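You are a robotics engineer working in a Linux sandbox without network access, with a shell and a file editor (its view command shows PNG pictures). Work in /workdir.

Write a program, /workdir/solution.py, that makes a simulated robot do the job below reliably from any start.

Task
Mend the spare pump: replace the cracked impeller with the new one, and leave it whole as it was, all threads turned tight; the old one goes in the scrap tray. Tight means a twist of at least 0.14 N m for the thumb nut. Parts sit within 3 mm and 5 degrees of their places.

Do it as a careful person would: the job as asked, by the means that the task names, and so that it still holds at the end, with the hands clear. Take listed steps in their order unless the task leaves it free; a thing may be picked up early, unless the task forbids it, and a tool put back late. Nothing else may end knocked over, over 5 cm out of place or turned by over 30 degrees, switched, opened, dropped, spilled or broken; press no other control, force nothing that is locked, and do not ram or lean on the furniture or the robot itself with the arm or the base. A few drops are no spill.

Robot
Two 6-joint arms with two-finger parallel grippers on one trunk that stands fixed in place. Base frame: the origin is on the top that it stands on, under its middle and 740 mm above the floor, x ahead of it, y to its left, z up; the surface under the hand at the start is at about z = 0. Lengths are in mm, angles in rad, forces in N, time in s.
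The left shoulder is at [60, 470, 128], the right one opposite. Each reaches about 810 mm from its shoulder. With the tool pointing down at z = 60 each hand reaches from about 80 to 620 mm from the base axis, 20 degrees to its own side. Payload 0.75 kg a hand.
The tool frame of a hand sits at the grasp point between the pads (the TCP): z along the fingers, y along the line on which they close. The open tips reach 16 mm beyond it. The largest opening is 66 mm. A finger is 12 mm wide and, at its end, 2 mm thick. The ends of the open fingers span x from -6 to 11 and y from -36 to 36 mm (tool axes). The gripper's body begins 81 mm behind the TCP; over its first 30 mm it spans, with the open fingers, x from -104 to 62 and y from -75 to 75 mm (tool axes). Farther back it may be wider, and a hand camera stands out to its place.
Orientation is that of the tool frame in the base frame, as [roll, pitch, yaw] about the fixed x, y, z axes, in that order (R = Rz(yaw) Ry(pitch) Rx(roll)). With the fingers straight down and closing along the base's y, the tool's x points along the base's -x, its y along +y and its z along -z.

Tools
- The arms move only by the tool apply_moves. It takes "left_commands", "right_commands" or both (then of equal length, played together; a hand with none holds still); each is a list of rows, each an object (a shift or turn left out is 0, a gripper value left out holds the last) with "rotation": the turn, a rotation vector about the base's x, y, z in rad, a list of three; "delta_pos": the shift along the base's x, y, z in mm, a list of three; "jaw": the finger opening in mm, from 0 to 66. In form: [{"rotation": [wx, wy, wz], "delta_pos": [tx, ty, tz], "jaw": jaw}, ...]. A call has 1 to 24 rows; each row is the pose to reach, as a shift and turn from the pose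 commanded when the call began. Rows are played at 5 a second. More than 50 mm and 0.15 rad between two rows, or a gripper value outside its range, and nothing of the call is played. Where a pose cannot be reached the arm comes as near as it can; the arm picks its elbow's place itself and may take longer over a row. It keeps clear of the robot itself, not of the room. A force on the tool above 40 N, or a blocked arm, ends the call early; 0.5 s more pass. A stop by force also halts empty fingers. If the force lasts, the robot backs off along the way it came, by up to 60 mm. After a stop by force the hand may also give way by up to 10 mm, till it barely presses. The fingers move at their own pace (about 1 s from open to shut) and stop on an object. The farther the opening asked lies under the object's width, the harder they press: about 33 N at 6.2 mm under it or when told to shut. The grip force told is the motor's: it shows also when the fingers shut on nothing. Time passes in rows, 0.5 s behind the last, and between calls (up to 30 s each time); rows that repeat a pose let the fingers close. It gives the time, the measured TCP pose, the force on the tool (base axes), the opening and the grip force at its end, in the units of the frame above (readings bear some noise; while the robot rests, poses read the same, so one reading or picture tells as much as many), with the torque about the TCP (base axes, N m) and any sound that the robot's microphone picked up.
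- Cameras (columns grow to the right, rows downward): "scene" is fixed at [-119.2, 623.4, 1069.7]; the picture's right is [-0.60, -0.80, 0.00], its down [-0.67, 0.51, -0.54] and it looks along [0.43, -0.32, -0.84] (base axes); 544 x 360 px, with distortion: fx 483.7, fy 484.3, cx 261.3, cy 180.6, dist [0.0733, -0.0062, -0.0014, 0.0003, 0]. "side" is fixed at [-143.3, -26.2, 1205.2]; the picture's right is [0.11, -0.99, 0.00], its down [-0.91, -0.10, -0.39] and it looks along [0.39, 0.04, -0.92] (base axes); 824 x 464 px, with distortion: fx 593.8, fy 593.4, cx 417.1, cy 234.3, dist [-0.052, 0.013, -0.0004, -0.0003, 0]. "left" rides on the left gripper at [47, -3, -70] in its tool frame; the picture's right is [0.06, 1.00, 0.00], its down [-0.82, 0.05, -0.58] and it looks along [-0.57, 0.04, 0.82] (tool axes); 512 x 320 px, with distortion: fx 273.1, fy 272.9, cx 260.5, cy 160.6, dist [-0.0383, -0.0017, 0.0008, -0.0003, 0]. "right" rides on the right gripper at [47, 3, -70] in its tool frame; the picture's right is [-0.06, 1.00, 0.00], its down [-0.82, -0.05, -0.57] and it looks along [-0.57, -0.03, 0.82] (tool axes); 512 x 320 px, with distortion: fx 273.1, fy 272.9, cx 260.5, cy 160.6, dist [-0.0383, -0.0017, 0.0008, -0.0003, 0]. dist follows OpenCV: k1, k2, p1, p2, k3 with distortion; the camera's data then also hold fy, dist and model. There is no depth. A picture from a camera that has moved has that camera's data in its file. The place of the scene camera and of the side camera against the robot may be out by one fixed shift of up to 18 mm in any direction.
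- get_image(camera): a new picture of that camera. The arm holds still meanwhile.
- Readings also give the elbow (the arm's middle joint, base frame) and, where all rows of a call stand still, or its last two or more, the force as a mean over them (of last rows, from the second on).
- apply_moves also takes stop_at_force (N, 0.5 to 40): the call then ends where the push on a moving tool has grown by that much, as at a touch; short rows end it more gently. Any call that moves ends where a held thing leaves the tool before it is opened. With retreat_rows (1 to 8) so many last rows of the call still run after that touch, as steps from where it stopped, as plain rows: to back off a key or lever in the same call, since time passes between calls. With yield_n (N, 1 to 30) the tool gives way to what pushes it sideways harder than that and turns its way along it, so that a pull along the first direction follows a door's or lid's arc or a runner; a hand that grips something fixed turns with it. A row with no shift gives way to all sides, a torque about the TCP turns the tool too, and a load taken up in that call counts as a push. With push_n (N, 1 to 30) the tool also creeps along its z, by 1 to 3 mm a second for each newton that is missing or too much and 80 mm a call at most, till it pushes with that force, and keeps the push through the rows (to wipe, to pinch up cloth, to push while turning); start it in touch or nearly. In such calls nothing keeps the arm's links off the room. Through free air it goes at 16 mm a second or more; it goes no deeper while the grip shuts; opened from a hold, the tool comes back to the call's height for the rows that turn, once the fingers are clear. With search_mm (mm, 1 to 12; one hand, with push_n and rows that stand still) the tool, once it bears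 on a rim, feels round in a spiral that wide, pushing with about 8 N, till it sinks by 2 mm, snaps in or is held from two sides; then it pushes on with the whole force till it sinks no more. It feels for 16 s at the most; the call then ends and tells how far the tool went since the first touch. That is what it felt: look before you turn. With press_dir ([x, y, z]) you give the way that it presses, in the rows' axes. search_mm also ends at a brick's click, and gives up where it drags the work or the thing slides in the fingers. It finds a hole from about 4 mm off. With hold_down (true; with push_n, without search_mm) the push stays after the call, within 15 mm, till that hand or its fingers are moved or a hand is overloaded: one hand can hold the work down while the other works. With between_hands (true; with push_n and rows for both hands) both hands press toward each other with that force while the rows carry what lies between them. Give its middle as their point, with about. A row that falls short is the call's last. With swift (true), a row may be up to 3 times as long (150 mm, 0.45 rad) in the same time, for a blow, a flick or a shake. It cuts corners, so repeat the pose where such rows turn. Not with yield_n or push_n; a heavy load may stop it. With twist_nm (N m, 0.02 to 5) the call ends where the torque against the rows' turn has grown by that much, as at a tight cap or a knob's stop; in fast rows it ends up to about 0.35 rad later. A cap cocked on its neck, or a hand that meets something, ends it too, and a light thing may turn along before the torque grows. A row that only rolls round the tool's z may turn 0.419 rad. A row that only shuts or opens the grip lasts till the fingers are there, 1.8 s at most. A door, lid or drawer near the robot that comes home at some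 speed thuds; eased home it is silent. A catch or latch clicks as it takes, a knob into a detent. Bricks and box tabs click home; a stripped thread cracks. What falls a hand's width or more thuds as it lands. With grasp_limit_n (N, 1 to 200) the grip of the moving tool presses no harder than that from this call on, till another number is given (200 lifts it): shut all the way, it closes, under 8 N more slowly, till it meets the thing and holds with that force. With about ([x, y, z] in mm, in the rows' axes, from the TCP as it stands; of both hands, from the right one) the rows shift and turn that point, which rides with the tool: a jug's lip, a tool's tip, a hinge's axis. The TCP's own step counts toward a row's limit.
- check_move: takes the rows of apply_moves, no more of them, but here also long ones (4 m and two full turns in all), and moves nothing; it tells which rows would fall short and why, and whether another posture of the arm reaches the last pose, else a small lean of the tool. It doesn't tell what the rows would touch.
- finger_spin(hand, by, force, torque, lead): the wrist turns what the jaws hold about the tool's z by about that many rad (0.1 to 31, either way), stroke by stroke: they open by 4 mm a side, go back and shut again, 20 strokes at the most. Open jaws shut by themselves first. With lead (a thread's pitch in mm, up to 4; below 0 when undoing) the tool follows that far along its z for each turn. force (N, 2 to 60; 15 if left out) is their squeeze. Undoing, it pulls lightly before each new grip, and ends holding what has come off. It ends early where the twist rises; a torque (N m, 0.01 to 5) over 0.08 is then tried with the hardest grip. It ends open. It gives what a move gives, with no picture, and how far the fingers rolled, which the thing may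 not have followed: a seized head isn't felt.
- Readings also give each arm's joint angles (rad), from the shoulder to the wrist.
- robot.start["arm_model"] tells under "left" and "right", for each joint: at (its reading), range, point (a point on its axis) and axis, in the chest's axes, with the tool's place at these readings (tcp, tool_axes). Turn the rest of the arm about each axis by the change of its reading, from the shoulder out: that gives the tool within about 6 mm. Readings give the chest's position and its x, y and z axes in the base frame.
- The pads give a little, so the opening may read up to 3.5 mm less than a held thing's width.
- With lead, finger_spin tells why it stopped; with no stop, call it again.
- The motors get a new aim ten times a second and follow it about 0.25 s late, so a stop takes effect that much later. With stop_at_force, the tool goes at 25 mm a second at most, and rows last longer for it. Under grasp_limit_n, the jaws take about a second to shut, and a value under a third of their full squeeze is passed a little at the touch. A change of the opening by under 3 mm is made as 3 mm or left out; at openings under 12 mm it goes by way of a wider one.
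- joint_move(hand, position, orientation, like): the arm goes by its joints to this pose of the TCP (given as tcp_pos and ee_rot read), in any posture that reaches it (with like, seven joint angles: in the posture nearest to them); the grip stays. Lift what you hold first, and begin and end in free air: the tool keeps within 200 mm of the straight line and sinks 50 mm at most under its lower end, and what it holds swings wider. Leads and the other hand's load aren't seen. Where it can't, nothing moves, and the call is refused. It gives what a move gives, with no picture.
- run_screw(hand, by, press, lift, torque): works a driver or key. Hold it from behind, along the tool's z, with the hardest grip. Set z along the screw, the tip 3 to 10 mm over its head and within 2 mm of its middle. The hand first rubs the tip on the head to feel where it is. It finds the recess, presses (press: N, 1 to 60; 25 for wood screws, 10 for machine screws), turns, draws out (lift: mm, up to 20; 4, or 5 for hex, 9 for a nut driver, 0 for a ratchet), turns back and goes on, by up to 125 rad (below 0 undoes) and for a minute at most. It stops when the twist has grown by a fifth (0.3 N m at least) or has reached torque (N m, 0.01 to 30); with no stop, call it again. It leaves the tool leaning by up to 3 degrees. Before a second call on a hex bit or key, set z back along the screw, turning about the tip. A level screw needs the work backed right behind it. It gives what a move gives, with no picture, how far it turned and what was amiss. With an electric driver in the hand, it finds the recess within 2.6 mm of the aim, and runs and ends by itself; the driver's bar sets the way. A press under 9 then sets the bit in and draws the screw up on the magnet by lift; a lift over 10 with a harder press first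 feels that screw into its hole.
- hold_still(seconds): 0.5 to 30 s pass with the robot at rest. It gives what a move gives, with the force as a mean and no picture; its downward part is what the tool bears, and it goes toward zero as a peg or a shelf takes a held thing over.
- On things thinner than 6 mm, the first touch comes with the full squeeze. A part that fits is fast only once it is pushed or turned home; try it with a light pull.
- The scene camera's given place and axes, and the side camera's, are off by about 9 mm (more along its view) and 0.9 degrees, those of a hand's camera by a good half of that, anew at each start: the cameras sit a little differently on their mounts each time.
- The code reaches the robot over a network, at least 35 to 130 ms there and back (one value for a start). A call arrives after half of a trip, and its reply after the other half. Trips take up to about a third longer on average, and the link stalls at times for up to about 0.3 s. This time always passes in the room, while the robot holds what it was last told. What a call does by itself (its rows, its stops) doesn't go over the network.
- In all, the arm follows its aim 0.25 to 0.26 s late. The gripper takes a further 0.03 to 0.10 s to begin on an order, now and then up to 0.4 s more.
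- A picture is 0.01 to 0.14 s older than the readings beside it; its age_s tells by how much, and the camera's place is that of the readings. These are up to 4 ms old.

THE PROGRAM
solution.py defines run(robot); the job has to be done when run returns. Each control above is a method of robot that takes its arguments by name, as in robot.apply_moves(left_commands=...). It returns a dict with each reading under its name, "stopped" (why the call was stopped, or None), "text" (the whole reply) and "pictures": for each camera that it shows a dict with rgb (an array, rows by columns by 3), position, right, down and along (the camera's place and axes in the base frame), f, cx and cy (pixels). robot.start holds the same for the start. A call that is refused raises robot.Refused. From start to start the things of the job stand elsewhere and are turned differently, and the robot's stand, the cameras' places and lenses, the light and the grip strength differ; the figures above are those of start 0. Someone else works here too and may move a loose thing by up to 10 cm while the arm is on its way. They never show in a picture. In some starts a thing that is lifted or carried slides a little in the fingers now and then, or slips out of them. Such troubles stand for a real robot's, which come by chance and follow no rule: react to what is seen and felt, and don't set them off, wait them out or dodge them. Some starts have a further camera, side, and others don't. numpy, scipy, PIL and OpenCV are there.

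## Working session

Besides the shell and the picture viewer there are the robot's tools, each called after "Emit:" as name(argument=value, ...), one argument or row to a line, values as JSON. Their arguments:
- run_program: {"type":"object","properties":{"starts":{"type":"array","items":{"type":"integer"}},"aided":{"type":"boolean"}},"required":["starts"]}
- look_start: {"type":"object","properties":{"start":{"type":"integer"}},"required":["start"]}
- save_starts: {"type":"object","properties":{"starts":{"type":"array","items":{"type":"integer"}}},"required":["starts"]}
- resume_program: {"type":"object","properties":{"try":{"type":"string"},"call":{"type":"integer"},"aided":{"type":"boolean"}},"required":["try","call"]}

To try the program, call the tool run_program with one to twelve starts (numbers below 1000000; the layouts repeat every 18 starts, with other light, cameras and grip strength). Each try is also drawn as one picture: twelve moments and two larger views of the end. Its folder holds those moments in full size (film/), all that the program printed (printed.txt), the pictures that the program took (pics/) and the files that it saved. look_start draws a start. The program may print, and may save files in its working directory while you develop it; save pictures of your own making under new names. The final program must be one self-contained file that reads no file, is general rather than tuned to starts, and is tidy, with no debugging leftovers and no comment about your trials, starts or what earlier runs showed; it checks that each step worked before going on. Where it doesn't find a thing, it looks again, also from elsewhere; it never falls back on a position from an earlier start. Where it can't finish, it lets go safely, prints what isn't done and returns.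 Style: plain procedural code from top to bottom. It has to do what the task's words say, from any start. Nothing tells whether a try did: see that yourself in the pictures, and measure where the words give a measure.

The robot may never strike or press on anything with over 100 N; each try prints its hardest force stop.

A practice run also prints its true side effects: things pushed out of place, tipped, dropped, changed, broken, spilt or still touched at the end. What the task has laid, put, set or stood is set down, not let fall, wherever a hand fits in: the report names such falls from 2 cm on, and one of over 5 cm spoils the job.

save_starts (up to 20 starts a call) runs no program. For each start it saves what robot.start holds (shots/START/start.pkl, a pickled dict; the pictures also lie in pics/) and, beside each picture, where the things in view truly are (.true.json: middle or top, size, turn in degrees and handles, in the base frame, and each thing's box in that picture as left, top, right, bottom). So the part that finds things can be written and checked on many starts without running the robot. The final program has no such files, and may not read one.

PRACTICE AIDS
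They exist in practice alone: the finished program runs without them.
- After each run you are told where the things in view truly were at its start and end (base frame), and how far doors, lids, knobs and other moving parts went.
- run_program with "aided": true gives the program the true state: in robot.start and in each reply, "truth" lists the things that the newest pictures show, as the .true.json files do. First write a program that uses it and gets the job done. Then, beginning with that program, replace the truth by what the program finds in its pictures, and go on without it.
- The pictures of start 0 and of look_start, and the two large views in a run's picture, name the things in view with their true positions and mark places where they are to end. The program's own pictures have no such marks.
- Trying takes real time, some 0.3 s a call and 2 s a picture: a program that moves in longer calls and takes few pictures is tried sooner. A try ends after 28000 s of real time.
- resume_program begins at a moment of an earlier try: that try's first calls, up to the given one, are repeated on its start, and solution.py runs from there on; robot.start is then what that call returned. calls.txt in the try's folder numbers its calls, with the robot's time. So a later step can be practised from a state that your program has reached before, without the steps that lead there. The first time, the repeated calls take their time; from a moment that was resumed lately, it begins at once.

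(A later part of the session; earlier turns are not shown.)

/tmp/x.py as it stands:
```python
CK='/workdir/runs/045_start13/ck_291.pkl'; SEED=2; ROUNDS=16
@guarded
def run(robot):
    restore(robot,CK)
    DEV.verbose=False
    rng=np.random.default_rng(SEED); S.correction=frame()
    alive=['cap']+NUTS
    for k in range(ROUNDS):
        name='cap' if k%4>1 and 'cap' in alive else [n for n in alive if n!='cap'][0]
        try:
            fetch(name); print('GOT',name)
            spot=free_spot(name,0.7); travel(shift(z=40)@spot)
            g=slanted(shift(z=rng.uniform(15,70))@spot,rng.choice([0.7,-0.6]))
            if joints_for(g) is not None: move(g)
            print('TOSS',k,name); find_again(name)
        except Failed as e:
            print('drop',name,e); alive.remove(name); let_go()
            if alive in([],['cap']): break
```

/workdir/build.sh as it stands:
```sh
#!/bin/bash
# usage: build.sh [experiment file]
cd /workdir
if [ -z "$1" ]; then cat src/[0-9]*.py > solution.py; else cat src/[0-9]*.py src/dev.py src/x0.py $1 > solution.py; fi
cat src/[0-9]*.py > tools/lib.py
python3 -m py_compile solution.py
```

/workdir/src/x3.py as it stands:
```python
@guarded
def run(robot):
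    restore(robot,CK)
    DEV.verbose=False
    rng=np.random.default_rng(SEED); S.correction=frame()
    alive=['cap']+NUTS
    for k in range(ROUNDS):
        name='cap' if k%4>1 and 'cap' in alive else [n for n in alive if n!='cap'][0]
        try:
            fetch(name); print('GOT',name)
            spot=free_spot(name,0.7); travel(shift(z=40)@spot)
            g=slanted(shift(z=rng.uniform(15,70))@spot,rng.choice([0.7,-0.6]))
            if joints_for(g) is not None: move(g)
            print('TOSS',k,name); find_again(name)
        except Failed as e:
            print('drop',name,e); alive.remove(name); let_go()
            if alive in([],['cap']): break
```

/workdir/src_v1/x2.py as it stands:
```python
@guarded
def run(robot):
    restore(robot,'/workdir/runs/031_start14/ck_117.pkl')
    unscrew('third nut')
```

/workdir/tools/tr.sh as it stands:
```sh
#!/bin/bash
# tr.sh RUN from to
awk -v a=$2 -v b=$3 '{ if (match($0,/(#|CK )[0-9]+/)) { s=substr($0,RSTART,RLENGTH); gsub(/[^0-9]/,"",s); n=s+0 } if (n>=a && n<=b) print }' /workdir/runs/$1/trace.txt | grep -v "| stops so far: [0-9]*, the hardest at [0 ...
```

Emit:
run_program(
  starts=[4,5,6,7,8,10,12,16,17,18,19,20],
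)

```text
start 4: the program ran to its end; ended at 1593 s after 1068 calls; force stops 3, the hardest at 42 N; side effects: none; picture: runs/051_start4/film.png
truly, at the start (base frame, mm): new impeller middle [284.0, 312.0, 11.0], turned 168.0 degrees; pump housing middle [245.0, 150.0, 117.0], turned -90.0 degrees; thumb nut middle [298.0, 150.0, 132.0], turned -90.0 degrees; thumb nut middle [230.0, 194.0, 132.0], turned -90.0 degrees; thumb nut middle [230.0, 106.0, 132.0], turned -90.0 degrees; scrap top [235.0, -70.0, 4.0], turned -90.0 degrees; leaflet middle [548.0, 417.0, 133.0], turned -88.0 degrees
truly, at the end (base frame, mm): new impeller middle [250.0, 150.0, 96.0], turned -2.0 degrees; pump housing middle [245.0, 150.0, 117.0], turned -89.0 degrees; shaft cap middle [250.0, 150.0, 115.0], turned -85.0 degrees; thumb nut middle [298.0, 150.0, 132.0], turned 29.0 degrees; thumb nut middle [230.0, 194.0, 132.0], turned -167.0 degrees; thumb nut middle [230.0, 106.0, 132.0], turned 19.0 degrees; cracked impeller middle [232.0, -52.0, 15.0], turned 95.0 degrees; scrap top [235.0, -70.0, 4.0], turned -90.0 degrees; leaflet middle [548.0, 417.0, 133.0], turned -88.0 degrees

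start 5: the program ran to its end; ended at 1283 s after 820 calls; force stops 0; side effects: none; picture: runs/051_start5/film.png
truly, at the start (base frame, mm): new impeller middle [82.0, 283.0, 11.0], turned -67.0 degrees; pump housing middle [145.0, 150.0, 117.0], turned -90.0 degrees; thumb nut middle [198.0, 150.0, 132.0], turned -90.0 degrees; thumb nut middle [130.0, 194.0, 132.0], turned -90.0 degrees; thumb nut middle [130.0, 106.0, 132.0], turned -90.0 degrees; scrap top [289.0, 147.0, 4.0], turned -80.0 degrees; leaflet middle [392.0, 472.0, 133.0], turned -71.0 degrees; scrap tray middle [289.0, 147.0, 14.0], turned -80.0 degrees
truly, at the end (base frame, mm): new impeller middle [150.0, 150.0, 96.0], turned -90.0 degrees; pump housing middle [146.0, 149.0, 117.0], turned -90.0 degrees; shaft cap middle [150.0, 150.0, 114.0], turned -89.0 degrees; thumb nut middle [198.0, 150.0, 132.0], turned 157.0 degrees; thumb nut middle [130.0, 194.0, 132.0], turned 122.0 degrees; thumb nut middle [130.0, 106.0, 132.0], turned -63.0 degrees; cracked impeller middle [275.0, 163.0, 15.0], turned -171.0 degrees; scrap top [289.0, 147.0, 4.0], turned -80.0 degrees; leaflet middle [392.0, 472.0, 133.0], turned -71.0 degrees; scrap tray middle [289.0, 147.0, 14.0], turned -80.0 degrees

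start 6: the program ran to its end; ended at 1303 s after 870 calls; force stops 0; side effects: none; picture: runs/051_start6/film.png
truly, at the start (base frame, mm): new impeller middle [318.0, 285.0, 11.0], turned -131.0 degrees; pump housing middle [195.0, 100.0, 117.0], turned -90.0 degrees; thumb nut middle [248.0, 100.0, 132.0], turned -90.0 degrees; thumb nut middle [180.0, 144.0, 132.0], turned -90.0 degrees; thumb nut middle [180.0, 56.0, 132.0], turned -90.0 degrees; scrap top [185.0, -120.0, 4.0], turned -90.0 degrees; leaflet middle [508.0, 426.0, 133.0], turned -87.0 degrees
truly, at the end (base frame, mm): new impeller middle [200.0, 100.0, 96.0], turned -179.0 degrees; pump housing middle [195.0, 101.0, 117.0], turned -90.0 degrees; shaft cap middle [200.0, 100.0, 114.0], turned 65.0 degrees; thumb nut middle [248.0, 100.0, 132.0], turned -116.0 degrees; thumb nut middle [180.0, 144.0, 132.0], turned 29.0 degrees; thumb nut middle [180.0, 56.0, 132.0], turned -98.0 degrees; cracked impeller middle [178.0, -102.0, 15.0], turned 90.0 degrees; scrap top [185.0, -120.0, 4.0], turned -90.0 degrees; leaflet middle [508.0, 426.0, 133.0], turned -87.0 degrees

start 7: the program ran to its end; ended at 1298 s after 822 calls; force stops 0; side effects: none; picture: runs/051_start7/film.png
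truly, at the start (base frame, mm): new impeller middle [65.0, 297.0, 11.0], turned -132.0 degrees; pump housing middle [245.0, 150.0, 117.0], turned -90.0 degrees; thumb nut middle [298.0, 150.0, 132.0], turned -90.0 degrees; thumb nut middle [230.0, 194.0, 132.0], turned -90.0 degrees; thumb nut middle [230.0, 106.0, 132.0], turned -90.0 degrees; scrap top [235.0, -70.0, 4.0], turned -90.0 degrees; leaflet middle [502.0, 441.0, 133.0], turned -82.0 degrees
truly, at the end (base frame, mm): new impeller middle [250.0, 150.0, 96.0], turned 90.0 degrees; pump housing middle [246.0, 150.0, 117.0], turned -90.0 degrees; shaft cap middle [250.0, 150.0, 114.0], turned -85.0 degrees; thumb nut middle [298.0, 150.0, 132.0], turned -146.0 degrees; thumb nut middle [230.0, 194.0, 132.0], turned -163.0 degrees; thumb nut middle [230.0, 106.0, 132.0], turned 21.0 degrees; cracked impeller middle [231.0, -48.0, 15.0], turned 96.0 degrees; scrap top [235.0, -70.0, 4.0], turned -90.0 degrees; leaflet middle [502.0, 441.0, 133.0], turned -82.0 degrees

start 8: the program ran to its end; ended at 1233 s after 820 calls; force stops 0; side effects: none; picture: runs/051_start8/film.png
truly, at the start (base frame, mm): new impeller middle [225.0, 276.0, 11.0], turned 4.0 degrees; pump housing middle [195.0, 100.0, 117.0], turned -90.0 degrees; shaft cap middle [200.0, 100.0, 114.0], turned -90.0 degrees; thumb nut middle [248.0, 100.0, 132.0], turned -90.0 degrees; thumb nut middle [180.0, 144.0, 132.0], turned -90.0 degrees; thumb nut middle [180.0, 56.0, 132.0], turned -90.0 degrees; scrap top [185.0, -120.0, 4.0], turned -90.0 degrees; leaflet middle [397.0, 334.0, 133.0], turned -90.0 degrees
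truly, at the end (base frame, mm): new impeller middle [200.0, 100.0, 96.0], turned 180.0 degrees; pump housing middle [196.0, 100.0, 117.0], turned -90.0 degrees; shaft cap middle [200.0, 100.0, 114.0], turned 94.0 degrees; thumb nut middle [248.0, 100.0, 132.0], turned -54.0 degrees; thumb nut middle [180.0, 144.0, 132.0], turned 103.0 degrees; thumb nut middle [180.0, 56.0, 132.0], turned -158.0 degrees; cracked impeller middle [180.0, -99.0, 15.0], turned 90.0 degrees; scrap top [185.0, -120.0, 4.0], turned -90.0 degrees; leaflet middle [397.0, 334.0, 133.0], turned -90.0 degrees

start 10: the program ran to its end; ended at 1324 s after 842 calls; force stops 0; side effects: none; picture: runs/051_start10/film.png
truly, at the start (base frame, mm): new impeller middle [315.0, 383.0, 11.0], turned -133.0 degrees; pump housing middle [245.0, 150.0, 117.0], turned -90.0 degrees; shaft cap middle [250.0, 150.0, 114.0], turned -90.0 degrees; thumb nut middle [298.0, 150.0, 132.0], turned -90.0 degrees; thumb nut middle [230.0, 194.0, 132.0], turned -90.0 degrees; thumb nut middle [230.0, 106.0, 132.0], turned -90.0 degrees; scrap top [235.0, -70.0, 4.0], turned -90.0 degrees; leaflet middle [542.0, 437.0, 133.0], turned -83.0 degrees
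truly, at the end (base frame, mm): new impeller middle [250.0, 150.0, 96.0], turned 179.0 degrees; pump housing middle [246.0, 150.0, 117.0], turned -90.0 degrees; shaft cap middle [250.0, 150.0, 113.0], turned -87.0 degrees; thumb nut middle [298.0, 150.0, 132.0], turned -156.0 degrees; thumb nut middle [230.0, 194.0, 132.0], turned -163.0 degrees; thumb nut middle [230.0, 106.0, 132.0], turned 125.0 degrees; cracked impeller middle [232.0, -49.0, 15.0], turned -6.0 degrees; scrap top [235.0, -70.0, 4.0], turned -90.0 degrees; leaflet middle [542.0, 437.0, 133.0], turned -83.0 degrees

start 12: the program ran to its end; ended at 1259 s after 824 calls; force stops 0; side effects: none; picture: runs/051_start12/film.png
truly, at the start (base frame, mm): new impeller middle [155.0, 324.0, 11.0], turned 166.0 degrees; pump housing middle [145.0, 150.0, 117.0], turned -90.0 degrees; thumb nut middle [198.0, 150.0, 132.0], turned -90.0 degrees; thumb nut middle [130.0, 194.0, 132.0], turned -90.0 degrees; thumb nut middle [130.0, 106.0, 132.0], turned -90.0 degrees; scrap top [135.0, -70.0, 4.0], turned -90.0 degrees; leaflet middle [418.0, 410.0, 133.0], turned -81.0 degrees
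truly, at the end (base frame, mm): new impeller middle [150.0, 150.0, 96.0], turned -180.0 degrees; pump housing middle [145.0, 151.0, 117.0], turned -90.0 degrees; shaft cap middle [150.0, 150.0, 114.0], turned -94.0 degrees; thumb nut middle [198.0, 150.0, 132.0], turned -133.0 degrees; thumb nut middle [130.0, 194.0, 132.0], turned 23.0 degrees; thumb nut middle [130.0, 106.0, 132.0], turned -57.0 degrees; cracked impeller middle [133.0, -49.0, 15.0], turned 86.0 degrees; scrap top [135.0, -70.0, 4.0], turned -90.0 degrees; leaflet middle [418.0, 410.0, 133.0], turned -81.0 degrees

start 16: the program ran to its end; ended at 1389 s after 929 calls; force stops 0; side effects: none; picture: runs/051_start16/film.png
truly, at the start (base frame, mm): new impeller middle [122.0, 274.0, 11.0], turned -85.0 degrees; pump housing middle [145.0, 0.0, 117.0], turned -90.0 degrees; shaft cap middle [150.0, 0.0, 114.0], turned -90.0 degrees; thumb nut middle [198.0, 0.0, 132.0], turned -90.0 degrees; thumb nut middle [130.0, 44.0, 132.0], turned -90.0 degrees; thumb nut middle [130.0, -44.0, 132.0], turned -90.0 degrees; scrap top [135.0, -220.0, 4.0], turned -90.0 degrees; leaflet middle [433.0, 344.0, 133.0], turned -98.0 degrees; scrap tray middle [135.0, -220.0, 14.0], turned -90.0 degrees
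truly, at the end (base frame, mm): new impeller middle [150.0, 0.0, 96.0], turned -90.0 degrees; pump housing middle [146.0, -1.0, 117.0], turned -90.0 degrees; shaft cap middle [150.0, 0.0, 114.0], turned -93.0 degrees; thumb nut middle [198.0, 0.0, 132.0], turned -171.0 degrees; thumb nut middle [130.0, 44.0, 132.0], turned 97.0 degrees; thumb nut middle [130.0, -44.0, 132.0], turned -13.0 degrees; cracked impeller middle [130.0, -212.0, 15.0], turned -16.0 degrees; scrap top [135.0, -219.0, 4.0], turned -90.0 degrees; scrap tray middle [135.0, -219.0, 14.0], turned -90.0 degrees

start 17: the program ran to its end; ended at 1348 s after 893 calls; force stops 1, the hardest at 41 N; side effects: none; picture: runs/051_start17/film.png
truly, at the start (base frame, mm): new impeller middle [153.0, 279.0, 11.0], turned -108.0 degrees; pump housing middle [145.0, 150.0, 117.0], turned -90.0 degrees; thumb nut middle [198.0, 150.0, 132.0], turned -90.0 degrees; thumb nut middle [130.0, 194.0, 132.0], turned -90.0 degrees; thumb nut middle [130.0, 106.0, 132.0], turned -90.0 degrees; scrap top [135.0, -70.0, 4.0], turned -90.0 degrees; leaflet middle [385.0, 322.0, 133.0], turned -95.0 degrees
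truly, at the end (base frame, mm): new impeller middle [150.0, 150.0, 96.0], turned -90.0 degrees; pump housing middle [146.0, 150.0, 117.0], turned -90.0 degrees; thumb nut middle [198.0, 150.0, 132.0], turned -165.0 degrees; thumb nut middle [130.0, 194.0, 132.0], turned 72.0 degrees; thumb nut middle [130.0, 106.0, 132.0], turned 72.0 degrees; cracked impeller middle [131.0, -43.0, 15.0], turned 85.0 degrees; scrap top [135.0, -70.0, 4.0], turned -90.0 degrees; leaflet middle [385.0, 322.0, 133.0], turned -95.0 degrees

start 18: the program ran to its end; ended at 1258 s after 823 calls; force stops 0; side effects: none; picture: runs/051_start18/film.png
truly, at the start (base frame, mm): new impeller middle [397.0, 198.0, 11.0], turned -115.0 degrees; pump housing middle [245.0, 200.0, 117.0], turned -90.0 degrees; shaft cap middle [250.0, 200.0, 114.0], turned -90.0 degrees; thumb nut middle [298.0, 200.0, 132.0], turned -90.0 degrees; thumb nut middle [230.0, 244.0, 132.0], turned -90.0 degrees; thumb nut middle [230.0, 156.0, 132.0], turned -90.0 degrees; cracked impeller middle [250.0, 200.0, 96.0], turned -90.0 degrees; scrap top [259.0, 66.0, 4.0], turned 178.0 degrees; leaflet middle [554.0, 503.0, 133.0], turned -94.0 degrees; scrap tray middle [259.0, 66.0, 14.0], turned 178.0 degrees
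truly, at the end (base frame, mm): new impeller middle [250.0, 200.0, 96.0], turned -90.0 degrees; pump housing middle [246.0, 200.0, 117.0], turned -90.0 degrees; shaft cap middle [250.0, 200.0, 114.0], turned -91.0 degrees; thumb nut middle [298.0, 200.0, 132.0], turned -146.0 degrees; thumb nut middle [230.0, 244.0, 132.0], turned -57.0 degrees; thumb nut middle [230.0, 156.0, 132.0], turned -164.0 degrees; cracked impeller middle [249.0, 76.0, 15.0], turned 1.0 degrees; scrap top [259.0, 66.0, 4.0], turned 178.0 degrees; leaflet middle [554.0, 503.0, 133.0], turned -94.0 degrees; scrap tray middle [259.0, 66.0, 14.0], turned 178.0 degrees

start 19: the program ran to its end; ended at 883 s after 544 calls; force stops 0; side effects: none; picture: runs/051_start19/film.png
truly, at the start (base frame, mm): new impeller middle [278.0, 148.0, 11.0], turned 79.0 degrees; pump housing middle [145.0, 150.0, 117.0], turned -90.0 degrees; thumb nut middle [198.0, 150.0, 132.0], turned -90.0 degrees; thumb nut middle [130.0, 194.0, 132.0], turned -90.0 degrees; thumb nut middle [130.0, 106.0, 132.0], turned -90.0 degrees; scrap top [135.0, -70.0, 4.0], turned -90.0 degrees; leaflet middle [316.0, 569.0, 133.0], turned -93.0 degrees
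truly, at the end (base frame, mm): new impeller middle [150.0, 150.0, 96.0], turned 90.0 degrees; pump housing middle [145.0, 151.0, 117.0], turned -90.0 degrees; shaft cap middle [150.0, 150.0, 114.0], turned -92.0 degrees; thumb nut middle [-7.0, 74.0, 8.0], turned 87.0 degrees; thumb nut middle [171.0, 287.0, 8.0], turned 148.0 degrees; thumb nut middle [254.0, 268.0, 8.0], turned 140.0 degrees; cracked impeller middle [132.0, -50.0, 15.0], turned 86.0 degrees; scrap top [135.0, -70.0, 4.0], turned -90.0 degrees; scrap tray middle [135.0, -70.0, 14.0], turned -90.0 degrees

start 20: the program ran to its end; ended at 1279 s after 854 calls; force stops 0; side effects: none; picture: runs/051_start20/film.png
truly, at the start (base frame, mm): new impeller middle [66.0, 134.0, 11.0], turned 161.0 degrees; pump housing middle [195.0, 100.0, 117.0], turned -90.0 degrees; thumb nut middle [248.0, 100.0, 132.0], turned -90.0 degrees; thumb nut middle [180.0, 144.0, 132.0], turned -90.0 degrees; thumb nut middle [180.0, 56.0, 132.0], turned -90.0 degrees; scrap top [185.0, -120.0, 4.0], turned -90.0 degrees; leaflet middle [491.0, 420.0, 133.0], turned -94.0 degrees
truly, at the end (base frame, mm): new impeller middle [200.0, 100.0, 96.0], turned 0.0 degrees; pump housing middle [195.0, 101.0, 117.0], turned -90.0 degrees; thumb nut middle [248.0, 100.0, 132.0], turned -145.0 degrees; thumb nut middle [180.0, 144.0, 132.0], turned -36.0 degrees; thumb nut middle [180.0, 56.0, 132.0], turned 17.0 degrees; cracked impeller middle [178.0, -95.0, 15.0], turned 90.0 degrees; scrap top [185.0, -120.0, 4.0], turned -90.0 degrees; leaflet middle [491.0, 420.0, 133.0], turned -94.0 degrees
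```

```bash
cd /workdir && python3 tools/sum.py 051; grep -h "fit_grip" runs/051_*/trace.txt | sed 's/.*fit_grip //; s/first \|second \|third \|new \|old //' | awk '{print $1,$3}' | sort | awk '{a[$1]=a[$1]" "$2; n[$1]++} END {for (k in a) print k, n[k], substr(a[k],1,110)}'
```

```text
051_start4 #140 apply_moves | heard: thud / stopped in row 3 (left hand let_go140 SLIP second nut at [220.59 187.61 161.35] rel [-21.27 42.24] after let_go140 rNONE#144 WIDE WIDE let_go370 SLIP new impeller at [241.06 143.75 167.91] rel [-0.25 -1.36] after let_go370 r21.4 FORCE #390 push_on at 42 N r20.5 let_go394 FORCE #418 push_on at 41 N r9.4 let_go422 FORCE #449 push_on at 42 N r0.4 search#490[-2.0,0.7,-6.5] r1.0 r0.1 search#597[-0.6,-1.0,-4.3] T24[16,23,21,26] r0.2 turn_over690 turn_over716 turn_over752 turn_over782 search#845[0.1,-0.3,-1.4] T26[21,21,24,23] r0.4 T35[24,18,25,28] r0.3 DONE
051_start5 search#358[0.0,0.0,-18.3] r0.6 r-0.2 r0.1 search#493[-1.1,0.5,-4.0] T24[16,22,25,28] r0.2 search#615[0.0,0.1,-1.7] T27[17,28,20,28] r0.1 T28[22,25,22,25] r0.5 DONE
051_start6 r0.5 r-0.1 r0.1 T27[17,25,24,26] r0.3 search#631[-0.8,-2.2,-4.6] T28[17,22,27,22] r0.1 WIDE T32[18,24,23,24] r0.3 DONE
051_start7 search#349[-0.1,0.6,-12.2] r1.1 r0.0 r0.2 T24[20,24,22,26] r0.4 search#619[0.0,0.7,-1.4] T26[15,26,20,20] r0.3 search#734[-2.6,1.4,-4.2] T28[18,23,25,25] r0.4 DONE
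051_start8 search#341[-0.3,0.3,-7.5] r0.8 r-0.2 r0.1 search#487[-0.4,-1.3,-1.8] T28[19,20,24,25] r0.3 T27[18,21,23,25] r0.1 T30[16,23,26,25] r0.2 DONE
051_start10 search#353[-1.0,-0.2,-6.6] r0.4 r-0.2 r0.2 search#503[-2.0,0.9,-4.3] T28[22,24,22,26] r0.7 search#627[-2.5,0.2,-4.3] T28[14,21,24,26] r0.5 T29[20,21,23,25] r0.7 DONE
051_start12 search#349[-0.1,0.0,-20.0] r0.8 r-0.1 r0.1 T26[15,23,24,21] r0.5 search#621[-0.5,-1.8,-4.2] T26[15,26,19,22] r0.5 search#735[-1.0,-1.9,-4.8] T28[18,21,23,26] r0.4 DONE
051_start16 search#360[-0.1,0.0,-6.0] r1.0 r-0.1 WIDE r0.1 search#548[-1.9,0.2,-4.5] T27[21,22,24,28] r0.4 T18[6,3,4,3] T9[20,21,25,27] r-0.2 T21[2,-1,2,10] T3[22,25,22] r-0.1 DONE #925 FAILED the arm does not get where it is sent <- run run run withdraw travel go Stopped: the arm does not get where it is sent. Not done: withdraw the hand. let_go925
051_start17 search#362[-0.5,1.2,-6.1] r5.1 let_go376 FORCE #397 push_on at 41 N r0.3 r-0.1 r0.1 T28[18,22,20,25] r0.6 search#666[6.0,8.7,-9.3] T26[15,24,21,26] r0.4 T29[17,25,25,23] r0.4 DONE
051_start18 search#345[-0.2,0.1,-8.6] r0.4 r-0.2 r0.1 search#495[-0.3,0.6,-1.1] T27[14,17,22,25] r0.4 search#612[-2.4,-0.7,-4.9] T23[6,28,33,30] r0.2 search#731[-0.6,-1.6,-4.5] T29[17,26,23,28] r1.1 DONE
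051_start19 r0.2 r-0.2 r0.0 #490 apply_moves | heard: thud / stopped in row 4 (left hand let_go490 SLIP first nut at [101.77 159.79 172.07] rel [-43.18 11.86] after let_go490 WIDE WIDE WIDE #506 FAILED the arm met something on its way <- find_again locate <genexpr> look_over travel go let_go506 WIDE WIDE WIDE #523 FAILED the arm met something on its way <- fetch locate <genexpr> look_over travel go let_go523 WIDE WIDE WIDE #540 FAILED the arm met something on its way <- fetch locate <genexpr> look_over travel go Stopped: the arm met something on its way. Not done: turn the first nut tight; turn the second nut tight; turn the third nut tight. let_go540
051_start20 r0.6 r0.2 r-0.0 T23[18,24,25,27] r0.4 search#633[0.0,0.0,-1.3] T31[23,23,25,25] r0.6 search#761[-1.6,-0.3,-4.8] T29[23,21,25,27] r0.6 DONE
cap 38  0.87 0.87 0.88 0.93 0.93 0.94 0.94 0.97 0.97 0.97 0.97 0.97 0.97 0.97 0.97 1.00 1.00 1.00 1.00 1.00 1.00 1.00
nut 123  0.68 0.69 0.73 0.73 0.75 0.76 0.77 0.78 0.79 0.79 0.80 0.81 0.81 0.81 0.81 0.82 0.82 0.83 0.83 0.83 0.83 0.83
impeller 43  0.83 0.84 0.84 0.85 0.85 0.85 0.86 0.87 0.87 0.87 0.88 0.88 0.88 0.89 0.90 0.90 0.90 0.91 0.91 0.91 0.91 0.92
housing 43  0.74 0.74 0.74 0.74 0.76 0.76 0.77 0.77 0.77 0.78 0.79 0.80 0.80 0.80 0.80 0.80 0.81 0.81 0.81 0.81 0.82 0.82
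```

```bash
cd /workdir && tools/tr.sh 051_start19 470 545 200 | head -60
```

```text
 #472 fit_resting first nut share 1.16 [ 10.15 166.76 0. ] moved [ 0.27 -0.42 0. ] tilt 0 yaw -4.8
 #475 t703 roll(0.9,) hand [-134.78 20.47 185.86] lean [ 0.26 -0.01] yaw-150.9 F [-0.2, -0.6, -2.6] Tz -0.02 jaw 30.8 lead [-0.4 -1.6 6. ]
 #479 fit_resting first nut share 1.05 [ 11.29 166.42 0.01] moved [ 1.14 -0.35 0. ] tilt 0 yaw -8.5
 #482 t712 line_up() hand [-133.95 17.1 37.75] lean [ 0.01 -0.08] yaw-150.7 F [-0.2, 0.2, 2.6] Tz 0.04 jaw 30.8 lead [ 1.3 -3.3 -1.3]
 #485 t715 lower_to(22.01,) 1.0 hand [-133.37 16.94 21.59] lean [ 0.07 -0.21] yaw-150.7 F [-0.5, -0.3, 2.4] Tz 0.04 jaw 30.8 lead [ 0.7 -3.1 -1.6]
 #486 t716 grasp() 1.0 hand [-133.34 17.14 21.15] lean [ 0.06 -0.27] yaw-151.0 F [0.8, 0.7, 6.6] Tz -0.02 jaw 19.6 lead [ 0.7 -3.3 -1.2]
 #489 t722 roll(-3.57,) hand [-130.04 18.97 192.03] lean [ 0.17 -0.55] yaw53.4 F [-0.3, -1.6, -1.9] Tz 0.0 jaw 19.6 lead [-0.5 -3. 6. ]
 #490 apply_moves | heard: thud / stopped in row 4 (left hand): the held thing left the tool; the commanded pose is now the measured one
CK 490 == let_go first nut
CK 490 == find_again first nut first nut
SLIP first nut at [101.77 159.79 172.07] rel [-43.18 11.86]
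 #494 t730 roll(2.64,) hand [-43.41 13.72 223.09] lean [-0.45 -0.4 ] yaw-82.0 F [-0.1, 3.8, -2.3] Tz -0.05 jaw 31.0 lead [-0.5 -1.2 0.1]
 likely first nut []
 #497 t744 roll(-2.25,) hand [-51.08 64.38 214.85] lean [ 0.12 -0.93] yaw45.7 F [0.0, -4.0, 1.1] Tz 0.03 jaw 66.0 lead [-0.5 1.3 -0.4]
 likely first nut []
 #501 t762 roll(4.49,) hand [ 0.78 -2.33 182.48] lean [0.98 1.63] yaw156.6 F [1.1, -3.1, 0.8] Tz 0.02 jaw 66.0 lead [-0.9 0.6 1.6]
 likely first nut [array([-0.55, 74.62])]
 #504 t775 roll(-3.16,) hand [ 7.86 -8.3 217.47] lean [-1.81 -0.57] yaw-22.6 F [0.7, 0.5, 1.5] Tz 0.0 jaw 66.0 lead [-0.2 0.2 -0.6]
 #506 apply_moves | left hand out of reach, approached as far as the arm can: row 1 (row 1: the arm would meet the robot's body; short by 19.0 mm and 0.0 rad)
 #506 FAILED the arm met something on its way <- find_again locate <genexpr> look_over travel go
CK 506 == let_go 
CK 509 == screw_on first nut 
 #511 t785 roll(0.91,) hand [ -1.13 -1.3 187.42] lean [-0.88 -0.16] yaw-75.3 F [0.5, 0.2, -2.7] Tz 0.0 jaw 31.0 lead [0.1 2.9 2.1]
 likely first nut []
 #514 t798 roll(-2.24,) hand [-50.59 67.71 216.81] lean [1.79 0.41] yaw46.0 F [0.1, 1.4, -1.1] Tz 0.0 jaw 66.0 lead [-0.1 2.1 -0.9]
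 likely first nut []
 #518 t814 roll(4.48,) hand [ -1.98 -1.03 184.45] lean [-1.64 0.54] yaw156.7 F [-0.7, 3.0, -0.2] Tz -0.02 jaw 66.0 lead [-0. 1.6 -0.6]
 likely first nut [array([-4.05, 75.08])]
 #521 t825 roll(-3.16,) hand [ 10.73 -12.33 211.48] lean [ 0.37 -1.53] yaw-22.6 F [1.0, -4.6, 2.0] Tz 0.0 jaw 66.0 lead [-2.2 5. 3.2]
 #523 apply_moves | left hand out of reach, approached as far as the arm can: row 1 (row 1: the arm would meet the robot's body; short by 19.0 mm and 0.0 rad)
 #523 FAILED the arm met something on its way <- fetch locate <genexpr> look_over travel go
CK 523 == let_go 
CK 526 == screw_on first nut 
 #528 t834 roll(0.91,) hand [ -2.39 -1.99 187.84] lean [-0.9 -0.52] yaw-75.3 F [0.2, -2.3, -0.6] Tz 0.01 jaw 31.0 lead [1.7 2.9 1.9]
 likely first nut []
 #531 t848 roll(-2.25,) hand [-51.17 68.84 216.32] lean [1.9 0.93] yaw45.6 F [-1.0, 2.5, -3.0] Tz -0.01 jaw 66.0 lead [ 1.8 0.8 -0.1]
 likely first nut []
 #535 t862 roll(4.48,) hand [ -1.5 -2.49 185.24] lean [-1.47 0.35] yaw156.5 F [0.0, 2.8, -1.9] Tz 0.0 jaw 66.0 lead [ 1.8 -0.2 0.2]
 likely first nut [array([-1.23, 75.13])]
 #538 t874 roll(-3.15,) hand [ 9.75 -12.9 212.79] lean [ 0.32 -1.78] yaw-22.7 F [1.9, -4.6, 1.9] Tz -0.02 jaw 66.0 lead [0.6 4. 2.6]
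 #540 apply_moves | left hand out of reach, approached as far as the arm can: row 1 (row 1: the arm would meet the robot's body; short by 18.0 mm and 0.0 rad)
 #540 FAILED the arm met something on its way <- fetch locate <genexpr> look_over travel go
Stopped: the arm met something on its way. Not done: turn the first nut tight; turn the second nut tight; turn the third nut tight.
CK 540 == let_go 
```

```bash
cd /workdir && tools/tr.sh 051_start16 918 930 220; echo; tools/tr.sh 051_start17 340 402 200
```

```text
 #921 pump fit 0.90 [-0.03 0.03 0.05] [ 0.59 0.89 -2.08]
 #921 on_seat third nut rise -0.08876171836848812 shares [0.9 0.99 0.99 0.99 0.38]
Done: the new impeller is in, the pump is closed and tight, and the old impeller is in the tray.
 #922 t1379 roll(2.5,) hand [-21.95 -40.74 184.37] lean [-1.32 1.4 ] yaw-81.5 F [-2.6, 9.7, -2.3] Tz 0.01 jaw 31.1 lead [ 1.5 -3.7 -8.8]
 #925 FAILED the arm does not get where it is sent <- run run run withdraw travel go
Stopped: the arm does not get where it is sent. Not done: withdraw the hand.
CK 925 == let_go 
 #926 apply_moves | left hand out of reach, approached as far as the arm can: row 1 (row 1: joint 5 at its end (1 is at the shoulder); short by 10.0 mm and 0.017 rad)

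 #340 t558 grasp() 1.0 hand [ 3.36 130.7 29.61] lean [-0.15 0.21] yaw-18.0 F [1.3, -1.0, 5.2] Tz 0.0 jaw 15.2 lead [ 2.7 -2.5 -1.2]
 #343 t563 roll(-0.5,) hand [ 2.23 134.21 199.4 ] lean [ 0.04 -0.16] yaw10.1 F [-0.7, -0.1, -3.8] Tz 0.0 jaw 15.2 lead [ 3.1 -3.5 5.2]
 #347 pump fit 0.90 [ 0.17 0.01 -0.04] [ 0.23 0.12 -0.51]
 #347 fit_grip new impeller share 0.91 [-0.31 0.04 29.3 ] tilt [-0.26 -0.08] yaw 89.7
 #351 t574 line_up(30, 0.4) hand [ -0.77 -0.13 149.69] lean [ 0.26 -0.07] yaw-0.1 F [0.4, -2.8, 3.2] Tz 0.03 jaw 15.2 lead [ 2.5 -1.2 -0.8]
 #352 pump fit 0.89 [-0.04 -0.02 -0.02] [-0.35 -0.76 0.66]
 #352 fit_grip new impeller share 0.88 [-0.31 0.03 29.16] tilt [-0.12 -0.18] yaw 89.9
 #355 t579 line_up(30, 0.4) hand [ 0.01 -0.06 149.61] lean [ 0.08 -0.25] yaw0.1 F [0.1, -1.7, 2.7] Tz 0.02 jaw 15.2 lead [ 2.5 -1.2 -0.8]
 #360 t585 feel_down(102.5,) 2.0 hand [ 0.51 -0.01 133.62] lean [ 0.12 -0.6 ] yaw0.0 F [0.1, 0.5, 7.3] Tz 0.04 jaw 15.2 lead [ 2. -1.2 -4. ]
 #361 fit_grip new impeller share 0.87 [-0.3 0.07 29.15] tilt [-0.24 -0.23] yaw 89.8
 #362 apply_moves | the left tool went since the first touch: [-0.5, 1.2, -6.1] / stopped in row 4 (left hand): it sank and bears again, or is held from two sides; the commanded pose is now the measur
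 #363 t600 feel_down(102.5,) -4.1 hand [ 0.14 1.1 127.48] lean [ 1.01 -2.85] yaw0.1 F [0.6, 0.3, 8.0] Tz -0.02 jaw 15.2 lead [-0.1 0.4 -2.5]
 #376 pump fit 0.70 [-0.03 -0.03 0.08] [ 0.39 0.59 -0.11]
 #376 on_seat new impeller rise 5.140032257777236 shares [0.7 0.71 0.72 0.72 0.69 0.55 0.33 0.24 0.18]
CK 376 == let_go 
CK 379 == push_on new impeller 
 #381 pump fit 0.79 [-0.08 -0.01 -0.07] [ 0.01 -0.01 -0.56]
 #387 t627 line_up() hand [ -0.07 0.03 133.38] lean [-0.12 0.23] yaw0.0 F [0.3, -1.3, 2.2] Tz -0.01 jaw 30.4 lead [ 2.5 -1.2 -0.8]
 #390 t630 lower_to(120.14,) 1.0 hand [ 0.07 0.3 120.11] lean [-0.01 0.02] yaw0.0 F [-0.2, -0.4, 2.5] Tz 0.0 jaw 30.4 lead [ 2.3 -1.5 -2.4]
 #391 t631 grasp() 1.0 hand [ 0.54 0. 120.77] lean [ 0.16 -0.17] yaw-0.0 F [0.2, -2.4, 8.1] Tz 0.01 jaw 15.5 lead [ 1.9 -1.2 -3.1]
 #397 apply_moves | stopped in row 2 (left hand): the force on the tool passed its limit at 41 N (the readings are from after the stop); the commanded pose is now the measured one
 #401 pump fit 0.89 [-0. -0. 0.05] [ 0.04 -0.82 1.25]
 #401 on_seat new impeller rise 0.3438130337772378 shares [0.89 0.93 0.93 0.59 0.4 0.4 0.28 0.22 0.22]
CK 401 == push_on cap 
```

View /workdir/runs/051_start19/film.png

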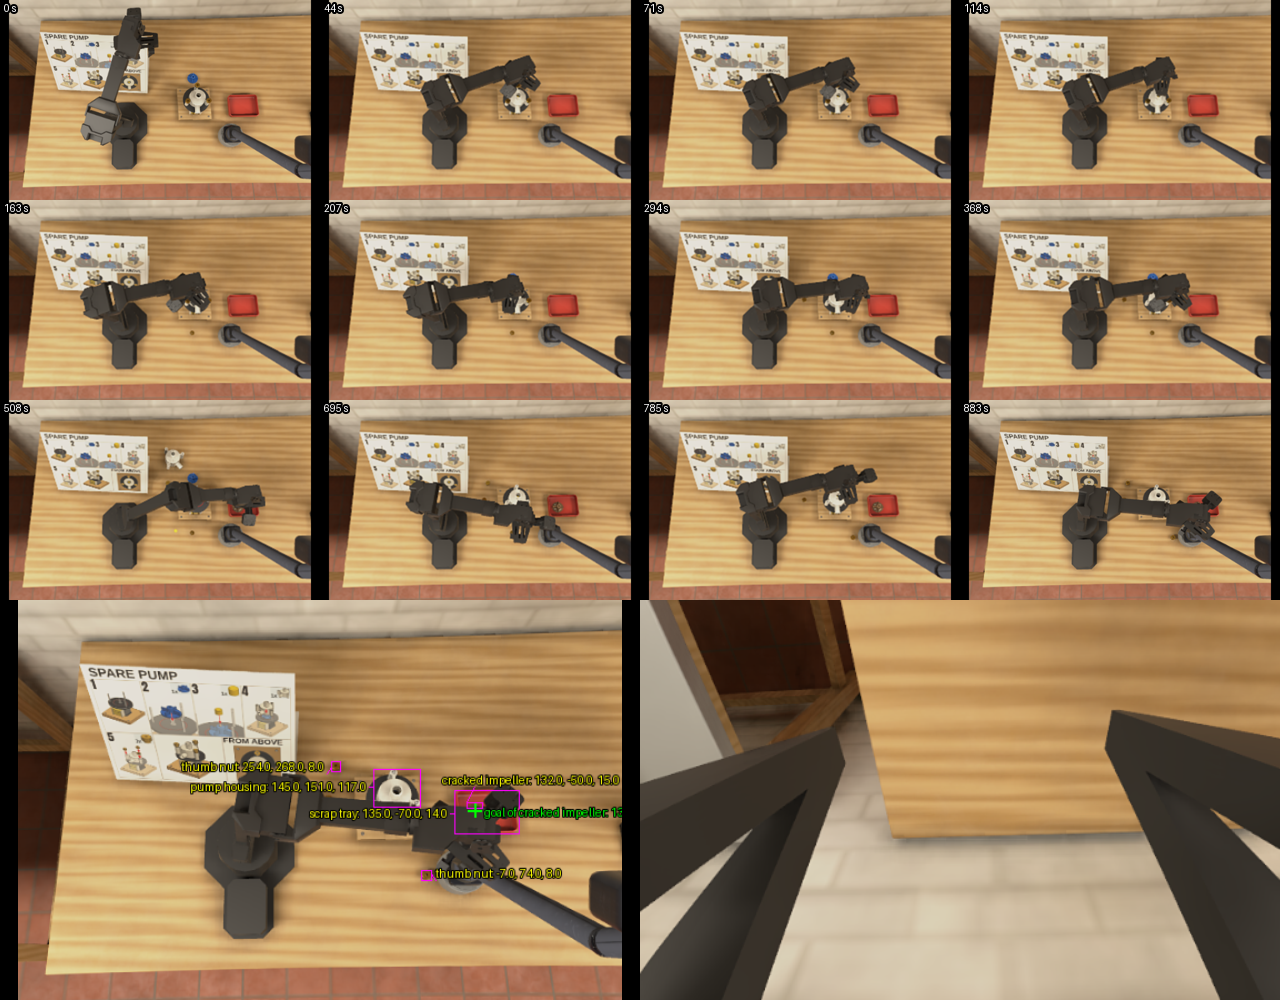

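```bash
cd /workdir && sed -n 500,508p runs/051_start19/calls.txt; ls runs/051_start19 | head -40 | tr '\n' ' '; grep -l "robot's body" runs/*/trace.txt
```

```text
500 758.5 s apply_moves
501 761.7 s apply_moves
502 762.6 s apply_moves
503 762.7 s get_image
504 775.2 s apply_moves
505 777.0 s apply_moves
506 777.7 s apply_moves
507 778.5 s apply_moves
508 780.2 s apply_moves
calls.txt ck_142.pkl ck_153.pkl ck_17.pkl ck_209.pkl ck_220.pkl ck_232.pkl ck_243.pkl ck_256.pkl ck_269.pkl ck_289.pkl ck_327.pkl ck_376.pkl ck_423.pkl ck_461.pkl ck_490.pkl ck_506.pkl ck_509.pkl ck_523.pkl ck_526.pkl ck_540.pkl ck_75.pkl ck_86.pkl film film.png log.pkl pics printed.txt solution.py trace.txt runs/047_start13/trace.txt
runs/048_start13/trace.txt
runs/051_start19/trace.txt
```

```bash
cd /workdir && grep -B3 "robot's body" runs/047_start13/trace.txt runs/048_start13/trace.txt | cut -c1-260 | head -30; cat src/x2.py; cat tools/mk.sh
```

```text
runs/047_start13/trace.txt-   #407 t682 lower_to(17.51,) 1.0 hand [ 83.63 173.01  17.13] lean [0.08 0.32] yaw-95.4 F [0.0, -0.2, 1.4] Tz 0.04 jaw 28.1 lead [ 3.1 -2.3 -0.8]
runs/047_start13/trace.txt-   #408 t684 grasp() 1.0 hand [ 83.89 172.76  16.71] lean [0.24 0.16] yaw-95.4 F [-0.3, -0.7, 8.8] Tz 0.03 jaw 14.1 lead [ 2.8 -2.  -0.4]
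runs/047_start13/trace.txt-GOT cap
runs/047_start13/trace.txt:   #413 apply_moves | left hand out of reach, approached as far as the arm can: row 18 (row 18: the arm would meet the robot's body; short by 4.0 mm and 0.07 rad)
--
runs/047_start13/trace.txt-   #471 fit_resting cap share 1.03 [204.29 301.36   7.59] moved [1.84 0.27 0.  ] tilt 90 yaw 86.6
runs/047_start13/trace.txt-CK 471 == turn_over cap 
runs/047_start13/trace.txt-   #473 fit_resting cap share 1.06 [202.65 306.73   7.55] moved [-2.07  5.43  0.  ] tilt 90 yaw 88.1
runs/047_start13/trace.txt:   #474 apply_moves | left hand out of reach, approached as far as the arm can: row 5 (row 5: the arm would meet the robot's body; short by 4.0 mm and 0.017 rad)
runs/047_start13/trace.txt:   #475 apply_moves | left hand out of reach, approached as far as the arm can: row 5 (row 5: the arm would meet the robot's body; short by 6.0 mm and 0.017 rad)
runs/047_start13/trace.txt:   #476 apply_moves | left hand out of reach, approached as far as the arm can: row 6 (row 6: the arm would meet the robot's body; short by 3.0 mm and 0.0 rad)
runs/047_start13/trace.txt:   #477 apply_moves | left hand out of reach, approached as far as the arm can: row 6 (row 6: the arm would meet the robot's body; short by 3.0 mm and 0.017 rad)
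runs/047_start13/trace.txt:   #478 apply_moves | left hand out of reach, approached as far as the arm can: row 5 (row 5: the arm would meet the robot's body; short by 3.0 mm and 0.0 rad)
runs/047_start13/trace.txt:   #480 apply_moves | left hand out of reach, approached as far as the arm can: row 5 (row 5: the arm would meet the robot's body; short by 3.0 mm and 0.017 rad)
runs/047_start13/trace.txt:   #481 apply_moves | left hand out of reach, approached as far as the arm can: row 5 (row 5: the arm would meet the robot's body; short by 3.0 mm and 0.0 rad)
runs/047_start13/trace.txt:   #482 apply_moves | left hand out of reach, approached as far as the arm can: row 5 (row 5: the arm would meet the robot's body; short by 3.0 mm and 0.0 rad)
runs/047_start13/trace.txt-   #482 t796 line_up(10, 1.0)  hand [ 60.11 178.96  49.73] lean [ -5.56 -40.  ] yaw-98.0 F [1.5, 0.7, 2.6] Tz -0.08 jaw 32.9 lead [ 3.1  0.8 -2.9]
runs/047_start13/trace.txt:   #483 apply_moves | left hand out of reach, approached as far as the arm can: row 1 (row 1: the arm would meet the robot's body; short by 4.0 mm and 0.0 rad)
runs/047_start13/trace.txt:   #484 apply_moves | left hand out of reach, approached as far as the arm can: row 1 (row 1: the arm would meet the robot's body; short by 3.0 mm and 0.0 rad)
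runs/047_start13/trace.txt:   #485 apply_moves | left hand out of reach, approached as far as the arm can: row 1 (row 1: the arm would meet the robot's body; short by 4.0 mm and 0.0 rad)
runs/047_start13/trace.txt:   #486 apply_moves | left hand out of reach, approached as far as the arm can: row 1 (row 1: the arm would meet the robot's body; short by 5.0 mm and 0.0 rad)
runs/047_start13/trace.txt:   #487 apply_moves | left hand out of reach, approached as far as the arm can: row 1 (row 1: the arm would meet the robot's body; short by 5.0 mm and 0.017 rad)
runs/047_start13/trace.txt:   #488 apply_moves | left hand out of reach, approached as far as the arm can: row 1 (row 1: the arm would meet the robot's body; short by 6.0 mm and 0.017 rad)
--
runs/048_start13/trace.txt:{'stopped': None, 'text': "left hand would fall short: row 9 (row 9: the arm would meet the robot's body; short by 89.0 mm and 0.035 rad; no clear posture reaches the last pose from here; it does with the tool turned by [0.332, 0.192
@guarded
def run(robot):
    restore(robot,'/workdir/runs/045_start13/ck_291.pkl')
    DEV.verbose=False; S.correction=frame(); name='cap'
    flip=shift(z=6)@frame(turn([np.pi,0,0]))@shift(z=-6)
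    def views(tag):
        for tw in (-2,-0.5,1,2.5):
            for gap in (70,25):
                p=over(name,shift(*middle_of(name,S.places[name])),0,gap)[:3,3]
                if clearance(p,tw,posts(name))<5: continue
                travel(hand_at(p,tw),66 if gap>50 else 28); print(tag,end='')
                fit_resting(look(),name,ways_to_rest(name,middle_of(name,S.places[name]),24),20)
    fetch(name); spot=free_spot(name,0.78); set_down(spot); S.places[name]=hand()@S.grip; back_off(name); locate(name)
    S.places[name]=S.places[name]@flip; turn_over(name); p=S.places[name]; locate(name)
    for k in range(3):
        q=S.places[name]
        if not 0.5<tilt_of(q)<2.5: break
        S.places[name]=q if q[:3,2]@p[:3,2]>0 else q@flip
        turn_over(name); p=S.places[name]; locate(name)
    views('DOWN')
mk () 
{ 
    ( echo "CK='/workdir/runs/$1/ck_$2.pkl'; SEED=$3; ROUNDS=16";
    cat src/x3.py ) > /tmp/x.py;
    ./build.sh /tmp/x.py
}
```

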